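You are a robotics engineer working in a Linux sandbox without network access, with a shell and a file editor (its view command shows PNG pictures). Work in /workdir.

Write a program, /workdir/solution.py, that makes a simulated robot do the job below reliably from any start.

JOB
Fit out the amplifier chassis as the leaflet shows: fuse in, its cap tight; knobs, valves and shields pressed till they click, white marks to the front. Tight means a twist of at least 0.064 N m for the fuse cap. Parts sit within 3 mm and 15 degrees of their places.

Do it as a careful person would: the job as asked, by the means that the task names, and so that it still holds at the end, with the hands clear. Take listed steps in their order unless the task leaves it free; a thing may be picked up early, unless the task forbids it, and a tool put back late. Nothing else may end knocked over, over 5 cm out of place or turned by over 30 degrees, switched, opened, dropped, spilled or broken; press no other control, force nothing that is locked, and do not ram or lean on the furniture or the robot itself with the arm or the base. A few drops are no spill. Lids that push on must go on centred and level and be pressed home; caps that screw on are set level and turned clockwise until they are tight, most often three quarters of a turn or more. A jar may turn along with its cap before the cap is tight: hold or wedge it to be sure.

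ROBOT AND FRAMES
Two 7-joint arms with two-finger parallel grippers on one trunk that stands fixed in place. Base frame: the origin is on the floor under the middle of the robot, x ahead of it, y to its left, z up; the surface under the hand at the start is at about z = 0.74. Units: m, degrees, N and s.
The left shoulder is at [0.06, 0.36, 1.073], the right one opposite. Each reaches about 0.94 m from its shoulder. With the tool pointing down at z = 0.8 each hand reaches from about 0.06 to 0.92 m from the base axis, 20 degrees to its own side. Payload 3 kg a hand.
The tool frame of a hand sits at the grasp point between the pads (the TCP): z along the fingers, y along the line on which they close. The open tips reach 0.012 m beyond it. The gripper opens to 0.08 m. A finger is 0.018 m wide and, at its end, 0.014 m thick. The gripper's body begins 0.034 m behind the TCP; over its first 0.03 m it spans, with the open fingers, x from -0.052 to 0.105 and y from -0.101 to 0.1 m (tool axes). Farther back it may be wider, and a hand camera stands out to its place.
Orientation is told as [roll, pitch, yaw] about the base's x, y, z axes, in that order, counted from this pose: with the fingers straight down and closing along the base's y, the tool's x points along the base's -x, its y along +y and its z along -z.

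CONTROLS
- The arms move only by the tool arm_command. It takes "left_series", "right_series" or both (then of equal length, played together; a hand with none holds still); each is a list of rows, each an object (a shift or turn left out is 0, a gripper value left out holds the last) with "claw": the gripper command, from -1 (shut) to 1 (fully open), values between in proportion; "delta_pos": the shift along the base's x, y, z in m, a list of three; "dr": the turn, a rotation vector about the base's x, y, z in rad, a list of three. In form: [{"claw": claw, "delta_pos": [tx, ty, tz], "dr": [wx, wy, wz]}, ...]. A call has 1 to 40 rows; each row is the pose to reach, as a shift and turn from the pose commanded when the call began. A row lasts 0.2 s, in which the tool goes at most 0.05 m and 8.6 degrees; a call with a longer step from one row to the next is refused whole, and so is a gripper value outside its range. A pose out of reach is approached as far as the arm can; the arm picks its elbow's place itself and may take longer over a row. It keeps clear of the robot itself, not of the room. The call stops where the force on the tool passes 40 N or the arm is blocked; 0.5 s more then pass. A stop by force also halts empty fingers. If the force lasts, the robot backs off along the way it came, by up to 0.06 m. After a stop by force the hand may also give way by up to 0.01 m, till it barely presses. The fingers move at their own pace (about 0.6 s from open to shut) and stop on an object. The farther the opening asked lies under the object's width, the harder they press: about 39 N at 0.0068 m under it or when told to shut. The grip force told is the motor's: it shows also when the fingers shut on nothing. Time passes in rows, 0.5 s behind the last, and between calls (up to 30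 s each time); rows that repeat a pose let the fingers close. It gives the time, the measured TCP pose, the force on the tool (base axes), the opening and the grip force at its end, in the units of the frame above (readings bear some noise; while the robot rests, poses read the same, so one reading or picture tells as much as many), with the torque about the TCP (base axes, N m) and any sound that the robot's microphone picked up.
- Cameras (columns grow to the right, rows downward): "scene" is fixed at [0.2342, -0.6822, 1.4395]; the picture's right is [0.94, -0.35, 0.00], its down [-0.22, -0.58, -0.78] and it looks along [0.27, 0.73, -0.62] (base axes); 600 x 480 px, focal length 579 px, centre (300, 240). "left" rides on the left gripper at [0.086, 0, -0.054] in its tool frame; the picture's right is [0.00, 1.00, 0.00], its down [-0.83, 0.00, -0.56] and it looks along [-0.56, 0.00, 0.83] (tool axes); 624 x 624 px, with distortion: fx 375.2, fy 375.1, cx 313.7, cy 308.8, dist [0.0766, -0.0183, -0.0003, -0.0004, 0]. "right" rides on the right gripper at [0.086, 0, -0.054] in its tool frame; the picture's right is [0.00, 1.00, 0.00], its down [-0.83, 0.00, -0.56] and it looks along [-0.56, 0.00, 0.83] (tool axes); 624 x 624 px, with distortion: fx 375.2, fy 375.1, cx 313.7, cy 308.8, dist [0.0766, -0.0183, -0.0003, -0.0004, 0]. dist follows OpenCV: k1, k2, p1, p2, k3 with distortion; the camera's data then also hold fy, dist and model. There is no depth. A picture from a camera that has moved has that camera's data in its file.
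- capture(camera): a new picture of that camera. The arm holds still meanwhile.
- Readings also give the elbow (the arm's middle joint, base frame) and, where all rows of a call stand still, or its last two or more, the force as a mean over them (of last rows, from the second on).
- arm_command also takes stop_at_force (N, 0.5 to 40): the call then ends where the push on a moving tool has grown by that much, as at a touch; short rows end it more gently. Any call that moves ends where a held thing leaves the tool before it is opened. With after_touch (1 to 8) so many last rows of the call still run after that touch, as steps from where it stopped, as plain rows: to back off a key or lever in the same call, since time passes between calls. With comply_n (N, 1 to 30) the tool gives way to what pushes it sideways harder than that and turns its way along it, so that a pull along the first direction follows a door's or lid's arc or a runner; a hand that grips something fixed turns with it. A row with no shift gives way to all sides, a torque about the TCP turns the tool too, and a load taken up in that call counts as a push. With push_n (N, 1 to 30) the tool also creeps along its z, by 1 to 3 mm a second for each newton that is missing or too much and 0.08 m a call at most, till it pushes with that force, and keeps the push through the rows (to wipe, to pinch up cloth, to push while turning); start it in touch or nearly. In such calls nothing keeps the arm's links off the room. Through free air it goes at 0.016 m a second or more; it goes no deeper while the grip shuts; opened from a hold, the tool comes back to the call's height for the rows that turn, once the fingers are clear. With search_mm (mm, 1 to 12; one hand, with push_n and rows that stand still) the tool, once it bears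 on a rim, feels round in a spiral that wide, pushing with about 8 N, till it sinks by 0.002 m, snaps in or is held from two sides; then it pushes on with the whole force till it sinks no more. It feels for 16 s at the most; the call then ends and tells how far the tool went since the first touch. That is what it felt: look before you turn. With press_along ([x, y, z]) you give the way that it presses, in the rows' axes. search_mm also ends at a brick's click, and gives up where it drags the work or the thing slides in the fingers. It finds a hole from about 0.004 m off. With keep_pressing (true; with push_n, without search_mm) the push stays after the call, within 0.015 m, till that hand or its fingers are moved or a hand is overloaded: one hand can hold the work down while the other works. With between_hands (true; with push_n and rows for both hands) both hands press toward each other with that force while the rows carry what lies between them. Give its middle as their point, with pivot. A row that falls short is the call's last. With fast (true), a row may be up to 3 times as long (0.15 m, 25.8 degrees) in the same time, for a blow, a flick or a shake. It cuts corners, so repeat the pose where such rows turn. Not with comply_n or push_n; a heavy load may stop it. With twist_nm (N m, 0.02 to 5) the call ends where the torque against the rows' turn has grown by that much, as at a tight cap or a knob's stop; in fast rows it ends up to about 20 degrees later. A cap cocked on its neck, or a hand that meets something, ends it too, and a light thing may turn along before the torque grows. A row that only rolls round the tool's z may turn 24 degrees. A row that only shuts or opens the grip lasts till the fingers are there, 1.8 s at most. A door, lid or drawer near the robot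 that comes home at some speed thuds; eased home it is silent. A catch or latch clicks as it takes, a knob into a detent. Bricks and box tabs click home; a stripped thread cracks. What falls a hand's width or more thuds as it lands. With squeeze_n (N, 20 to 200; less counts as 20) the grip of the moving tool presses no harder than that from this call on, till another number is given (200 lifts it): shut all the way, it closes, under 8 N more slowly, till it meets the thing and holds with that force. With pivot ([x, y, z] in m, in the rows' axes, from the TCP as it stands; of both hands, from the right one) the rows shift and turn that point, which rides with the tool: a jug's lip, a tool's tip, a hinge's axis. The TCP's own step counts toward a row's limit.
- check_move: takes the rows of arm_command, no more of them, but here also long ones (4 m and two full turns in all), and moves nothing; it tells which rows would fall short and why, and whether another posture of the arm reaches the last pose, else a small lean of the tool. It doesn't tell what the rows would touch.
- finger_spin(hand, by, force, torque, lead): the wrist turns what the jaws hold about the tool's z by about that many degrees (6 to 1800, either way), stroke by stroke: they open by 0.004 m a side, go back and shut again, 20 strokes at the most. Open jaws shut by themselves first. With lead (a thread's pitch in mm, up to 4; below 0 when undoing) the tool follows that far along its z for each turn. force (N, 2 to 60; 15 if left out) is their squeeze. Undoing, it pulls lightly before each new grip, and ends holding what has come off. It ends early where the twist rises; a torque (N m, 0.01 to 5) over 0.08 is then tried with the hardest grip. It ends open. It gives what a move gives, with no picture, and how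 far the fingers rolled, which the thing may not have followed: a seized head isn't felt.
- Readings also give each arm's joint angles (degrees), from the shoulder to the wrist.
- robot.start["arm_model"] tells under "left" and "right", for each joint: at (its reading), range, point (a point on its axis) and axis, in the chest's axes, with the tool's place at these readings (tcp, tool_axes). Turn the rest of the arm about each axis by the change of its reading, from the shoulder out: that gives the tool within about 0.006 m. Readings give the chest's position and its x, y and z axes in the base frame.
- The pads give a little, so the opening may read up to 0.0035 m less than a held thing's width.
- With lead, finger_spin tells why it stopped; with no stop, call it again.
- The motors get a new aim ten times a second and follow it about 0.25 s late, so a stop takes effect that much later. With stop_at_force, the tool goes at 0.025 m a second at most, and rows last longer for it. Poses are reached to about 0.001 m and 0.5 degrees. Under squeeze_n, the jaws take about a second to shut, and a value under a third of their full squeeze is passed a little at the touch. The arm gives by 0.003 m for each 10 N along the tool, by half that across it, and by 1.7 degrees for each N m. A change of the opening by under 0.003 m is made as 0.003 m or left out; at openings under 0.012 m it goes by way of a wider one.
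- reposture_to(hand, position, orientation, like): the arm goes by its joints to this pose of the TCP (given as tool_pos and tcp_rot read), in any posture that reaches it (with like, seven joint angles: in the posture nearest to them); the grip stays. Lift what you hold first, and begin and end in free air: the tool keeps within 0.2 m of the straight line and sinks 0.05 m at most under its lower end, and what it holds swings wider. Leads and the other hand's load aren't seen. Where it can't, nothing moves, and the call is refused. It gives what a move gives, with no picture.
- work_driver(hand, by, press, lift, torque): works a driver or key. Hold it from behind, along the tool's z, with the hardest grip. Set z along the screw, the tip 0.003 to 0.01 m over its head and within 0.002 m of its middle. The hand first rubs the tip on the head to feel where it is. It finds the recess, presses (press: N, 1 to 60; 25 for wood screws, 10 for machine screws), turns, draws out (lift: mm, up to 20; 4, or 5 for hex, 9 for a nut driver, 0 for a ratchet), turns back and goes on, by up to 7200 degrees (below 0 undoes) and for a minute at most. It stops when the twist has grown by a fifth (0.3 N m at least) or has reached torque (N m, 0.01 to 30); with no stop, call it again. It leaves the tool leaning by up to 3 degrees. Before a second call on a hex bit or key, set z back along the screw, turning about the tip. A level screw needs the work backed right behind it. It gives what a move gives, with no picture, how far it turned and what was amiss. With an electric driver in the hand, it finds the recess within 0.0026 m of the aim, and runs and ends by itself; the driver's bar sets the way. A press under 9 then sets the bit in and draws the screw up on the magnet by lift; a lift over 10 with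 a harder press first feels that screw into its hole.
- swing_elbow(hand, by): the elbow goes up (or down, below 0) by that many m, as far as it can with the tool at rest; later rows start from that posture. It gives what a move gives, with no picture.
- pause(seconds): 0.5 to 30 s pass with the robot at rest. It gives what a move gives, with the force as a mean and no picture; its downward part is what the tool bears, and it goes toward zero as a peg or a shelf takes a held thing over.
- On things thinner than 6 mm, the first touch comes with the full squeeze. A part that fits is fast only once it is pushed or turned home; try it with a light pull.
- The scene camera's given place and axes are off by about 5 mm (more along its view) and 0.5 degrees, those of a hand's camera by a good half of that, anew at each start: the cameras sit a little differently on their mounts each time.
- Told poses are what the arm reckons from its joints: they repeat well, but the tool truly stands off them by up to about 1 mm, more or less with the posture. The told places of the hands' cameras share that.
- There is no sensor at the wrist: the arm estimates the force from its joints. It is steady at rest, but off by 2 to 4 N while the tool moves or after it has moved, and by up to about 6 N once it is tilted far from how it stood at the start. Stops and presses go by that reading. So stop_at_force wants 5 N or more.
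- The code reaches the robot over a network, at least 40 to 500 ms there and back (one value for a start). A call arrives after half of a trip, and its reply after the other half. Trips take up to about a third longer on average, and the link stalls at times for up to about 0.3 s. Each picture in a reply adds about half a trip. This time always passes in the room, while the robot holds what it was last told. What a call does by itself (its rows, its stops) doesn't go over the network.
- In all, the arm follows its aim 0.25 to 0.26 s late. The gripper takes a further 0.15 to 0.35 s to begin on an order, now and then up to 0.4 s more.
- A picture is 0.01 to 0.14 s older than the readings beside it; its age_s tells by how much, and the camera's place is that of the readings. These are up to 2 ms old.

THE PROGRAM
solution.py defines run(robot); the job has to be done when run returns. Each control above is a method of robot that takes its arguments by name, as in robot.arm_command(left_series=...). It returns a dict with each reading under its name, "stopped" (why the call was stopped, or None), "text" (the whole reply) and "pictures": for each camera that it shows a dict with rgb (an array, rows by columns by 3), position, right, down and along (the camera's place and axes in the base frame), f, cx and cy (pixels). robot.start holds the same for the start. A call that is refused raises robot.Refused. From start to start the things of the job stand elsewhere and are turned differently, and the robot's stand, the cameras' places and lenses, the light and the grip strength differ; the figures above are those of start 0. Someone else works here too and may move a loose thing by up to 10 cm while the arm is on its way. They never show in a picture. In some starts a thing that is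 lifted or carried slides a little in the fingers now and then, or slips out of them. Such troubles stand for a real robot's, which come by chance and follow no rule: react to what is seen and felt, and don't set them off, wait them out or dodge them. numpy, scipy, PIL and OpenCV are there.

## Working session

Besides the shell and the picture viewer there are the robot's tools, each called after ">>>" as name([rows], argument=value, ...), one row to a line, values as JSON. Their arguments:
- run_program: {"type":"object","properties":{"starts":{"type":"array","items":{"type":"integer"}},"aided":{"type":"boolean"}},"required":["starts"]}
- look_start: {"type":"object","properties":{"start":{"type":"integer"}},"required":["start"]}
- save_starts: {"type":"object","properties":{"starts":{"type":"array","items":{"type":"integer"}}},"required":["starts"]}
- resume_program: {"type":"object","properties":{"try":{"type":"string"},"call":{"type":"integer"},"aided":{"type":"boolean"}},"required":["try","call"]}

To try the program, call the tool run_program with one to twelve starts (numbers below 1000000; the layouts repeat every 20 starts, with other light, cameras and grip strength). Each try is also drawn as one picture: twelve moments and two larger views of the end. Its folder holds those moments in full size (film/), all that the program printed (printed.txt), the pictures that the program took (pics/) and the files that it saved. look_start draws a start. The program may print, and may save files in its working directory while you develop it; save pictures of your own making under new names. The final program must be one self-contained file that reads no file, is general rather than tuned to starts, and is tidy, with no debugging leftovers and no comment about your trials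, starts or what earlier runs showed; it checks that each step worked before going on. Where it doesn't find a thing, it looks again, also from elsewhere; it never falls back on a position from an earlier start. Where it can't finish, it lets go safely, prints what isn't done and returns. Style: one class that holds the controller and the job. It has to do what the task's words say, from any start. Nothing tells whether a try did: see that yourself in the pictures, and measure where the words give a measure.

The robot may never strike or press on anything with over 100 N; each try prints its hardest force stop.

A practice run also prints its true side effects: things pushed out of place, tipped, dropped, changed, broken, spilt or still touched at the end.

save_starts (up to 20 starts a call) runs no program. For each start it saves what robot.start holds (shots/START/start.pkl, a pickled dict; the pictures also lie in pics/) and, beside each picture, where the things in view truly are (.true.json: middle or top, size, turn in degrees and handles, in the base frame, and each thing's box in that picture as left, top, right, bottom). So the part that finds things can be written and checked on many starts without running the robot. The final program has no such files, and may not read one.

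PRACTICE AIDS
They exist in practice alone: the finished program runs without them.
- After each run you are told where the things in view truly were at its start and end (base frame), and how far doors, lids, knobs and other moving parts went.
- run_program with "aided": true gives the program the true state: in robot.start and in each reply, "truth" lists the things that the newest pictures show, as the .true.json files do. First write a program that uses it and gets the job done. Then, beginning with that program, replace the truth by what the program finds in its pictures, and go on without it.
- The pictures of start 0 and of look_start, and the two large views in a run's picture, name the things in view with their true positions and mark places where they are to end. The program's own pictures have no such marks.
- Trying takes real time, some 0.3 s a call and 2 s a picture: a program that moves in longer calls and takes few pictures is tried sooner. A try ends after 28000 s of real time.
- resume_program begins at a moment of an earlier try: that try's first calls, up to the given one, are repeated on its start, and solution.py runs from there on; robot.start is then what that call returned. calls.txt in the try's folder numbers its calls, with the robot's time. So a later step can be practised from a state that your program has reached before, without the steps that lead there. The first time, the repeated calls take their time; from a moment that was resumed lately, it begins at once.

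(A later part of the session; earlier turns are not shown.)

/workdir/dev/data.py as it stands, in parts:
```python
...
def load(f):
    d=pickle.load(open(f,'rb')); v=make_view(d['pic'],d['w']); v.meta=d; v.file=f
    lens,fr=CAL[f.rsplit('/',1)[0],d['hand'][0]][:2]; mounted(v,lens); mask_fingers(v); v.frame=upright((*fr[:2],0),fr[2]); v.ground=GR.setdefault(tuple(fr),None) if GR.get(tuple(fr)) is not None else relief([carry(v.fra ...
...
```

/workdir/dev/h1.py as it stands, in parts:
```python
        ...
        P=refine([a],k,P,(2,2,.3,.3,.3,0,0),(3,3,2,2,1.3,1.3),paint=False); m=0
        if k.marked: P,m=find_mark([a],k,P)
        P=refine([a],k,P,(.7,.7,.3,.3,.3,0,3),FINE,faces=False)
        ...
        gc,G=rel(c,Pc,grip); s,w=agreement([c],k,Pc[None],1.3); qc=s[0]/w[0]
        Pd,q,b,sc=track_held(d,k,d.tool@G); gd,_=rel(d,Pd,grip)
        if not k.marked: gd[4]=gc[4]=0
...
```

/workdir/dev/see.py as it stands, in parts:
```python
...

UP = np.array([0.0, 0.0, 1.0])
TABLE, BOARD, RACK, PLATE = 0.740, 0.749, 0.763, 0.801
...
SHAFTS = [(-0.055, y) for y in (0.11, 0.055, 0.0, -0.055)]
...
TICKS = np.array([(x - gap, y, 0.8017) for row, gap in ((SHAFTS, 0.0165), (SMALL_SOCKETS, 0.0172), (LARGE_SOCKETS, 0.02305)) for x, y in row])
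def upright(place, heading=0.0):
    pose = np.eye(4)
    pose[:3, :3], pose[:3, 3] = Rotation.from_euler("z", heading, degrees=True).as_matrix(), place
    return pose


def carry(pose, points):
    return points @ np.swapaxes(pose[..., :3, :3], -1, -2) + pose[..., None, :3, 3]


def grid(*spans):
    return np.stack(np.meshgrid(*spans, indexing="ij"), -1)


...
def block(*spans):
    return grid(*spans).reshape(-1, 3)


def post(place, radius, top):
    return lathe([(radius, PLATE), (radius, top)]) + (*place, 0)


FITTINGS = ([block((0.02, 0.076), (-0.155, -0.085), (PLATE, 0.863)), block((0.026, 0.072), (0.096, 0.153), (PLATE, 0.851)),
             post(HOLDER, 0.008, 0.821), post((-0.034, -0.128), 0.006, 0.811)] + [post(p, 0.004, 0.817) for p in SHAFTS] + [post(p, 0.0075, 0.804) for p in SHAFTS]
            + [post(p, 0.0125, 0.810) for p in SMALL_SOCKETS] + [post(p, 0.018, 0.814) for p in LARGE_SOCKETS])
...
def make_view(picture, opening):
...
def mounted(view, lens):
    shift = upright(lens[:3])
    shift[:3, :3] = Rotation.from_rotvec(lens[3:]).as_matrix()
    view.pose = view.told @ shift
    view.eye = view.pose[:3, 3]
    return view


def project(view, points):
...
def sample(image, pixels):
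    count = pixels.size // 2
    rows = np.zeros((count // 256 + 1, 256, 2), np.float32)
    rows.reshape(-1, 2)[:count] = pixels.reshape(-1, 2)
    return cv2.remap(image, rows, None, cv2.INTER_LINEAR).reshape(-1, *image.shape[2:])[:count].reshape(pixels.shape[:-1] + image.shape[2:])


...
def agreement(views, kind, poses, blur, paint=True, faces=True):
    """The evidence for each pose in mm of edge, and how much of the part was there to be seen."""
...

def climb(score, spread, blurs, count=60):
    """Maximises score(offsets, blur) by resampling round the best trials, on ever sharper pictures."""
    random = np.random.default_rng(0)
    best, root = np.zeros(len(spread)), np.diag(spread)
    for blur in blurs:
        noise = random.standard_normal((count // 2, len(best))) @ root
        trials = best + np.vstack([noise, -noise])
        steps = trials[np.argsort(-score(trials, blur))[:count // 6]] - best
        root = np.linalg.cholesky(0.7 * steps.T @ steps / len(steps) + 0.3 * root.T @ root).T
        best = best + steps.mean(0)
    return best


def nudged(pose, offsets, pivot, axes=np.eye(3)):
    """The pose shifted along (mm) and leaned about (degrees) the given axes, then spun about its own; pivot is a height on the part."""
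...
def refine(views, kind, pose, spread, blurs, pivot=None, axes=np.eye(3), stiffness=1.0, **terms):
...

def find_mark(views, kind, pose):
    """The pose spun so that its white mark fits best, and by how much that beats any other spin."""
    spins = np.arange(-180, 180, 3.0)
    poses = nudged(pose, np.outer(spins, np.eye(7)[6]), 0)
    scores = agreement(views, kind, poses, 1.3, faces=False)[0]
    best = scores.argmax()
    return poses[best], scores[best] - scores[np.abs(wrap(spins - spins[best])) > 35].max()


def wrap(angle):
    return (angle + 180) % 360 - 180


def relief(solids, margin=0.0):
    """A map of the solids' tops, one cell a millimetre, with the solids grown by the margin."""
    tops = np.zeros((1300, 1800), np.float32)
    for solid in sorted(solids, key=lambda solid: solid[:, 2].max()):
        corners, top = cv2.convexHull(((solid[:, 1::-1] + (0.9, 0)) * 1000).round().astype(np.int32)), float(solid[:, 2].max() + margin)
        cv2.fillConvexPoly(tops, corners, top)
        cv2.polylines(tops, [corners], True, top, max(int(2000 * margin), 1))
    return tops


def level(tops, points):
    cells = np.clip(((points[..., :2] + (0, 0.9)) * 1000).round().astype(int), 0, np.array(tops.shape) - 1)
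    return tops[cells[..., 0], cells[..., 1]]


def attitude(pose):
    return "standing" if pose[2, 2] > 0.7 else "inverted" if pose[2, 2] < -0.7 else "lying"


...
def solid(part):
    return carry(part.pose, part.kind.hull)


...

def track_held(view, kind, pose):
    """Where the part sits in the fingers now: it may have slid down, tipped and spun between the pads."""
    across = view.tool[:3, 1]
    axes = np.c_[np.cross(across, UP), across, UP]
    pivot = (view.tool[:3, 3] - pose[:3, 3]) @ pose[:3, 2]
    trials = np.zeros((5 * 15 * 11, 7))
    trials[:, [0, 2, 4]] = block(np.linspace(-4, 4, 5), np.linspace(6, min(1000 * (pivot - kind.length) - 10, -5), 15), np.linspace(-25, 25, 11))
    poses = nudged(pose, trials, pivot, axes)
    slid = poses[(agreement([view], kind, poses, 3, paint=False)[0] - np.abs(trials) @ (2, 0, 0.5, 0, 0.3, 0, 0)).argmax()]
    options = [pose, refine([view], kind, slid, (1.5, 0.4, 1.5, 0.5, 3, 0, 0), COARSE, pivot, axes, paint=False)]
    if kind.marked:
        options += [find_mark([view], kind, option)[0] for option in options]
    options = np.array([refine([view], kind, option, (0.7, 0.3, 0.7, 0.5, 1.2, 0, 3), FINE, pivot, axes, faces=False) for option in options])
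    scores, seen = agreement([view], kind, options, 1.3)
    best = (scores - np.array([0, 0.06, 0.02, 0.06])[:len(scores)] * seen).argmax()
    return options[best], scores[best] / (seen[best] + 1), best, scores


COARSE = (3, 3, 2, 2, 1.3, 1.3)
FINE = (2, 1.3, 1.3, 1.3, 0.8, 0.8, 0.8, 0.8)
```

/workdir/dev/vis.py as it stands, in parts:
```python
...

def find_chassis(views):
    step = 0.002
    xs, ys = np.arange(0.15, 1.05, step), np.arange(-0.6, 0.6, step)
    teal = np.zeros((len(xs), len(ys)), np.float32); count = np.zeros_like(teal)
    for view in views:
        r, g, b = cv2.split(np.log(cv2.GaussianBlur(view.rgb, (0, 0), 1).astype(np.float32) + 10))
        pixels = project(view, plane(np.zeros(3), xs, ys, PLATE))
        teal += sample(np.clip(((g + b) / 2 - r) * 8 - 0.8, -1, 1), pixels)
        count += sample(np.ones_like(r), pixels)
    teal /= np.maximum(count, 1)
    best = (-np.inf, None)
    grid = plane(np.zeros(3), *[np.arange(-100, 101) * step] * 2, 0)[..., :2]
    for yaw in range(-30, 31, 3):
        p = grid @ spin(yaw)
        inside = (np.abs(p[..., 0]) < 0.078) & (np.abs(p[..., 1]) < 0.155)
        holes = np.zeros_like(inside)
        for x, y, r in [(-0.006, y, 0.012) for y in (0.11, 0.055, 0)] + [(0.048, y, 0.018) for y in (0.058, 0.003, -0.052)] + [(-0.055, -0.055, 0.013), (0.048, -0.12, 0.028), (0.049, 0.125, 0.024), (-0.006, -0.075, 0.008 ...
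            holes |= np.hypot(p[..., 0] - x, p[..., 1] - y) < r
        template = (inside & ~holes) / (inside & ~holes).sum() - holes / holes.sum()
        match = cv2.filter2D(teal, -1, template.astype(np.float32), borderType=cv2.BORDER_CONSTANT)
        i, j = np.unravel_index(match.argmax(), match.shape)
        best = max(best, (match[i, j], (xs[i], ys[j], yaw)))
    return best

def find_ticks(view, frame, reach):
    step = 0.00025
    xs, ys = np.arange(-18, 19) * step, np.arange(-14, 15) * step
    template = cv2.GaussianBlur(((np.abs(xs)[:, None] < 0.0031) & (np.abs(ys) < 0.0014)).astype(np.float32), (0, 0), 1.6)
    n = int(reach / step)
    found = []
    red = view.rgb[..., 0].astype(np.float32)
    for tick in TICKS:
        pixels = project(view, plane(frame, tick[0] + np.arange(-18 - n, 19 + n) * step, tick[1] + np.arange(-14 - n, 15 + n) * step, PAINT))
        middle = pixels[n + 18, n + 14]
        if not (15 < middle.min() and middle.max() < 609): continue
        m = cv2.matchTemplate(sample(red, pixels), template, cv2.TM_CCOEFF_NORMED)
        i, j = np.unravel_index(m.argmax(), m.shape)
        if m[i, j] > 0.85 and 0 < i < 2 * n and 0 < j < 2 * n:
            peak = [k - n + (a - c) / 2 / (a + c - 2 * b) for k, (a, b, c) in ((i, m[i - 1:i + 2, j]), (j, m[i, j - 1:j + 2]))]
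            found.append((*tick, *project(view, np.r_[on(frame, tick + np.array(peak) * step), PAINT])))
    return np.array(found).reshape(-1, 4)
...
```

```bash
cd /workdir; python - <<'EOF'
s=open('dev/see.py').read()
a=s.index('def track_held')
s=s[:a]+'''def observe(views, part, spread):
    """Fits a resting part to the pictures, white mark included, and tells how well it fits."""
    kind, loose = part.kind, attitude(part.pose) == "lying"
    freedom = np.array((1, 1, 0.5, 2, 2, 2, 0) if loose else (1, 1, 0.15, 0.2, 0.2, 0, 0))
    pose = refine(views, kind, part.pose, spread * freedom, COARSE, paint=False)
    if kind.marked:
        pose = find_mark(views, kind, pose)
    part.pose = refine(views, kind, pose, 0.8 * freedom + 3 * np.eye(7)[6], FINE, faces=False)
    return quality(views, kind, part.pose[None])[0]


def track_held(view, kind, pose):
    """Where the part sits in the fingers now: it may have slid down, tipped and spun between the pads."""
    across = view.tool[:3, 1]
    axes = np.c_[np.cross(across, UP), across, UP]
    pivot = (view.tool[:3, 3] - pose[:3, 3]) @ pose[:3, 2]
    trials = np.zeros((3 * 19 * 11, 7))
    trials[:, [0, 2, 4]] = block((-2, 0, 2), np.linspace(6, min(1000 * (pivot - kind.length) - 10, -5), 19), np.linspace(-25, 25, 11))
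    poses = nudged(pose, trials, pivot, axes)
    slid = poses[(quality([view], kind, poses, 2, paint=False, faces=False) - np.abs(trials) @ (0.03, 0, 0, 0, 0.004, 0, 0)).argmax()]
    options = [pose, refine([view], kind, slid, (0.5, 0.3, 1.2, 0.3, 2, 0, 0), COARSE[2:], pivot, axes, paint=False, faces=False)]
    if kind.marked:
        options += [find_mark([view], kind, option) for option in options]
    options = np.array([refine([view], kind, option, (0.4, 0.3, 0.6, 0.3, 1, 0, 3), FINE, pivot, axes, faces=False) for option in options])
    fits = quality([view], kind, options, faces=False)
    best = (fits - np.array([0, 0.12, 0.06, 0.12])[:len(fits)]).argmax()
    return options[best], fits[best]
'''
s=s.replace('''def climb(''','''def quality(views, kind, poses, blur=1.3, **terms):
    total, seen = agreement(views, kind, poses, blur, **terms)
    return total / (seen + 10)


def climb(''')
a=s.index('def find_mark'); b=s.index('def wrap')
s=s[:a]+'''def find_mark(views, kind, pose):
    poses = nudged(pose, np.outer(np.arange(-180, 180, 3), np.eye(7)[6]), 0)
    return poses[agreement(views, kind, poses, 1.3, faces=False)[0].argmax()]


'''+s[b:]
s=s.replace("UP = np.array","COARSE, FINE = (3, 3, 2, 2, 1.3, 1.3), (2, 1.3, 1.3, 1.3, 0.8, 0.8, 0.8, 0.8)\nUP = np.array",1)
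s=s.replace('''        corners, top = cv2.convexHull(((solid[:, 1::-1] + (0.9, 0)) * 1000).round().astype(np.int32)), float(solid[:, 2].max() + margin)
''','''        corners = cv2.convexHull(((solid[:, 1::-1] + (0.9, 0)) * 1000).round().astype(np.int32))
        top = float(solid[:, 2].max() + (margin if np.ptp(solid[:, 0]) < 0.12 else min(margin, 0.002)))
''')
s=s.replace('''        cv2.fillConvexPoly(tops, corners, top)
        cv2.polylines(tops, [corners], True, top, max(int(2000 * margin), 1))
''','''        cv2.fillConvexPoly(tops, corners, top)
        cv2.polylines(tops, [corners], True, top, max(int(2000 * margin), 1))
''')
s+='''

def find_chassis(views):
    """The chassis' frame to about a centimetre, from the pattern of its teal top, and the score of that match."""
    xs, ys = np.arange(0.15, 1.05, 0.002), np.arange(-0.6, 0.6, 0.002)
    teal, count = 0, 0
    for view in views:
        red, green, blue = cv2.split(np.log(cv2.GaussianBlur(view.rgb, (0, 0), 1) + 10))
        pixels = project(view, grid(xs, ys, [PLATE])[:, :, 0])
        teal = teal + sample(np.clip(4 * (green + blue) - 8 * red - 0.8, -1, 1), pixels)
        count = count + sample(np.ones_like(red), pixels)
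    matches = []
    for turn in range(-30, 31, 3):
        spots = grid(*[np.arange(-100, 101) * 0.002] * 2) @ upright(UP, turn)[:2, :2]
        holes = level(FITTING_TOPS, spots + (0.5, 0)) > 0
        top = (np.abs(spots) < (0.078, 0.155)).all(-1) & ~holes
        match = cv2.filter2D(teal / np.maximum(count, 1), -1, np.float32(top / top.sum() - holes / holes.sum()), borderType=cv2.BORDER_CONSTANT)
        i, j = np.unravel_index(match.argmax(), match.shape)
        matches.append((match[i, j], xs[i], ys[j], turn))
    score, x, y, turn = max(matches)
    return upright((x, y, 0), turn), score


def find_ticks(view, frame, reach):
    """The white ticks in front of the shafts and sockets: rows of place on the chassis and pixel."""
    step, found = 0.00025, []
    template = cv2.GaussianBlur(np.pad(np.ones((25, 11), np.float32), ((6, 6), (9, 9))), (0, 0), 1.6)
    n = int(reach / step)
    for tick in TICKS:
        pixels = project(view, carry(frame, tick + step * grid(np.arange(-18 - n, 19 + n), np.arange(-14 - n, 15 + n), [0])[:, :, 0]))
        match = cv2.matchTemplate(sample(view.rgb, pixels)[..., 0].copy(), template, cv2.TM_CCOEFF_NORMED)
        i, j = np.unravel_index(match.argmax(), match.shape)
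        if match[i, j] > 0.85 and 0 < i < 2 * n and 0 < j < 2 * n and sample(view.free, pixels[i + 18, j + 14]) > 0.9:
            peak = [k - n + (a - c) / (a + c - 2 * b) / 2 for k, (a, b, c) in ((i, match[i - 1:i + 2, j]), (j, match[i, j - 1:j + 2]))]
            found.append((*tick, *project(view, carry(frame, [tick + step * np.r_[peak, 0]]))[0]))
    return np.array(found).reshape(-1, 5)


def calibrate(views, frame, lens, trust, reach):
    """Fits the chassis' frame, and the camera's seat on its mount as far as it isn't trusted yet, to the ticks; tells how many agree."""
    def unpack(x):
        return frame @ upright((*x[:2] / 1000, 0), x[2]), lens + (1 - trust) * x[3:] / 1000

    def errors(x):
        moved, seat = unpack(x)
        misfits = [project(mounted(view, seat), carry(moved, ticks[:, :3])) - ticks[:, 3:] for view, ticks in zip(views, seen)]
        return np.r_[2 * np.concatenate(misfits).ravel(), x / (10, 10, 0.5 if trust else 10, 4, 4, 4, 8, 8, 8)]

    x = np.zeros(9)
    for span in (reach, 0.002):
        seen = [find_ticks(mounted(view, unpack(x)[1]), unpack(x)[0], span) for view in views]
        x = least_squares(errors, x, loss="soft_l1").x
    return *unpack(x), int((np.abs(errors(x)[:-9]).reshape(-1, 2).max(1) < 4).sum())


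FITTING_TOPS = relief([fitting + (0.5, 0, 0) for fitting in FITTINGS + [post(SHAFTS[3], 0.013, PLATE)]])
'''
s=s.replace("def carry(pose, points):\n    return points @","def carry(pose, points):\n    return np.asarray(points) @")
open('dev/see.py','w').write(s)
s=open('dev/h1.py').read()
s=s.replace("P,m=find_mark([a],k,P)","P=find_mark([a],k,P)").replace("Pd,q,b,sc=track_held(d,k,d.tool@G)","b=sc=0; Pd,q=track_held(d,k,d.tool@G)")
open('dev/h1.py','w').write(s)
EOF
time (python dev/h1.py 0 > /tmp/o1 2>&1 & python dev/h1.py 1 > /tmp/o2 2>&1; wait); cat /tmp/o1 /tmp/o2 | grep -v med
cat > dev/k1.py <<'EOF'
from data import *
for s in range(20):
    d=pickle.load(open(f'shots/{s}/start.pkl','rb'))
    import json
    t=[t for f in glob.glob(f'shots/{s}/pics/*.true.json') for t in (lambda j:j if isinstance(j,list) else j.get('things',j))(json.load(open(f))) if 'chassis' in t['name']][0]
    out=[]
    for cams in (('left','right'),('left','right','scene')):
        fr,sc=find_chassis([make_view(d['pictures'][c],.08) for c in cams]); out+=[(fr[:2,3]-t['centre'][:2])*1000,round(np.degrees(np.arctan2(fr[1,0],fr[0,0]))),round(float(sc),2)]
    print(s,t['centre'][:2],*out)
EOF
python dev/k1.py
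```

```text
101 4 fuse a [-0.98  0.11 -0.    0.    0.78] d [-0.09 -0.04 -5.74 -0.83  0.  ] 1.33 0 0
109 4 fuse a [ 0.15 -0.59  0.    0.    0.6 ] d [ 0.1   1.08  0.12 -1.18  0.  ] 1.08 0 0
             sd  [0.52 0.61 1.09 0.   0.12 0.62 0.23 0.4  5.12 0.19 0.07 0.05 0.08 0.15 0.76 0.21] min [0.   0.78 0.62 0.91]
             sd  [0.44 0.29 0.4  0.   0.09 0.48 0.21 0.36 0.18 0.2  0.09 0.06 0.13 0.14 8.85 0.13] min [0.   0.85 0.64 1.18]
             sd  [0.59 0.41 0.   0.   0.17 0.2  0.88 0.14 0.26 0.17 0.06 0.37 2.15 0.46 0.   0.13] min [0.   0.6  0.4  0.95]
             sd  [0.46 0.11 0.   0.   0.05 0.27 0.21 0.3  0.2  0.18 0.04 0.04 0.06 0.21 0.   0.13] min [0.   1.11 0.62 1.18]
102 6 small valve a [0.09 0.18 8.84 0.   0.86] d [-0.57  0.23  0.17 -0.41 -2.28] 0.86 0 0
116 13 power valve a [-1.11 -1.53  0.26  0.    0.89] d [ 0.99 -0.38  7.31  0.66  0.62] 1.27 0 0
             sd  [0.57 0.76 2.15 0.   0.1  0.5  0.27 0.28 0.33 0.15 0.23 0.16 0.17 0.29 1.14 0.2 ] min [0.   0.86 0.85 0.86]
             sd  [0.45 0.79 0.   0.   0.07 0.32 0.13 0.22 0.17 0.09 0.11 0.05 0.09 0.13 0.   0.13] min [0.   0.57 0.54 0.8 ]
             sd  [ 0.46  0.52  3.74  0.    0.1   0.53  0.53  0.22  0.37  0.11  0.23  0.15  0.21  0.19 16.93  0.15] min [0.   0.68 0.57 0.6 ]
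             sd  [0.62 0.8  1.74 0.   0.07 0.86 0.2  0.5  3.85 0.17 0.31 0.18 2.11 0.24 0.81 0.2 ] min [0.   0.74 0.58 0.89]
0 [0.59, 0.07] [4. 0.] 0 1.47 [6. 2.] 0 1.1
1 [0.49, 0.07] [0. 0.] 3 1.17 [ 4. -8.] 0 1.18
2 [0.69, -0.08] [ 0. -2.] 0 1.4 [ 6. -4.] 0 1.08
3 [0.59, 0.12] [ 0. -2.] 0 1.45 [ 0. -2.] 0 1.04
4 [0.64, -0.08] [ 4. -4.] 0 1.37 [ 4. -2.] 0 1.35
5 [0.49, 0.02] [ 0. -2.] 0 0.84 [0. 0.] 0 1.48
6 [0.59, 0.02] [ 0. -2.] 0 1.33 [ 2. -2.] 0 1.31
7 [0.64, -0.03] [2. 2.] 0 1.41 [4. 2.] 0 1.36
8 [0.64, 0.07] [6. 0.] 0 1.18 [10.  0.] 0 1.16
9 [0.74, -0.03] [ 4. -4.] 0 1.0 [2. 0.] 0 0.93
10 [0.59, 0.02] [6. 0.] 0 1.44 [2. 2.] 0 1.14
11 [0.69, 0.07] [ 0. -2.] 0 1.43 [ 2. -4.] 0 1.32
12 [0.59, 0.07] [2. 0.] 0 1.3 [2. 4.] 0 1.24
13 [0.64, 0.12] [ 8. -6.] 0 1.3 [ 2. -8.] 0 1.15
14 [0.59, 0.02] [ 2. -4.] 0 1.03 [ 0. 12.] 0 1.24
15 [0.69, -0.03] [2. 0.] 0 1.28 [6. 0.] 3 1.23
16 [0.49, -0.08] [ 0. -2.] 0 1.14 [-8.  6.] 0 1.12
17 [0.64, 0.07] [4. 0.] 0 1.43 [ 4. -2.] 0 1.3
18 [0.59, 0.02] [ 2. -2.] 3 1.33 [38. 52.] 0 0.85
19 [0.64, 0.12] [4. 2.] 0 1.37 [2. 4.] 0 1.01
real	0m34.581s
user	0m53.474s
sys	0m1.207s
```

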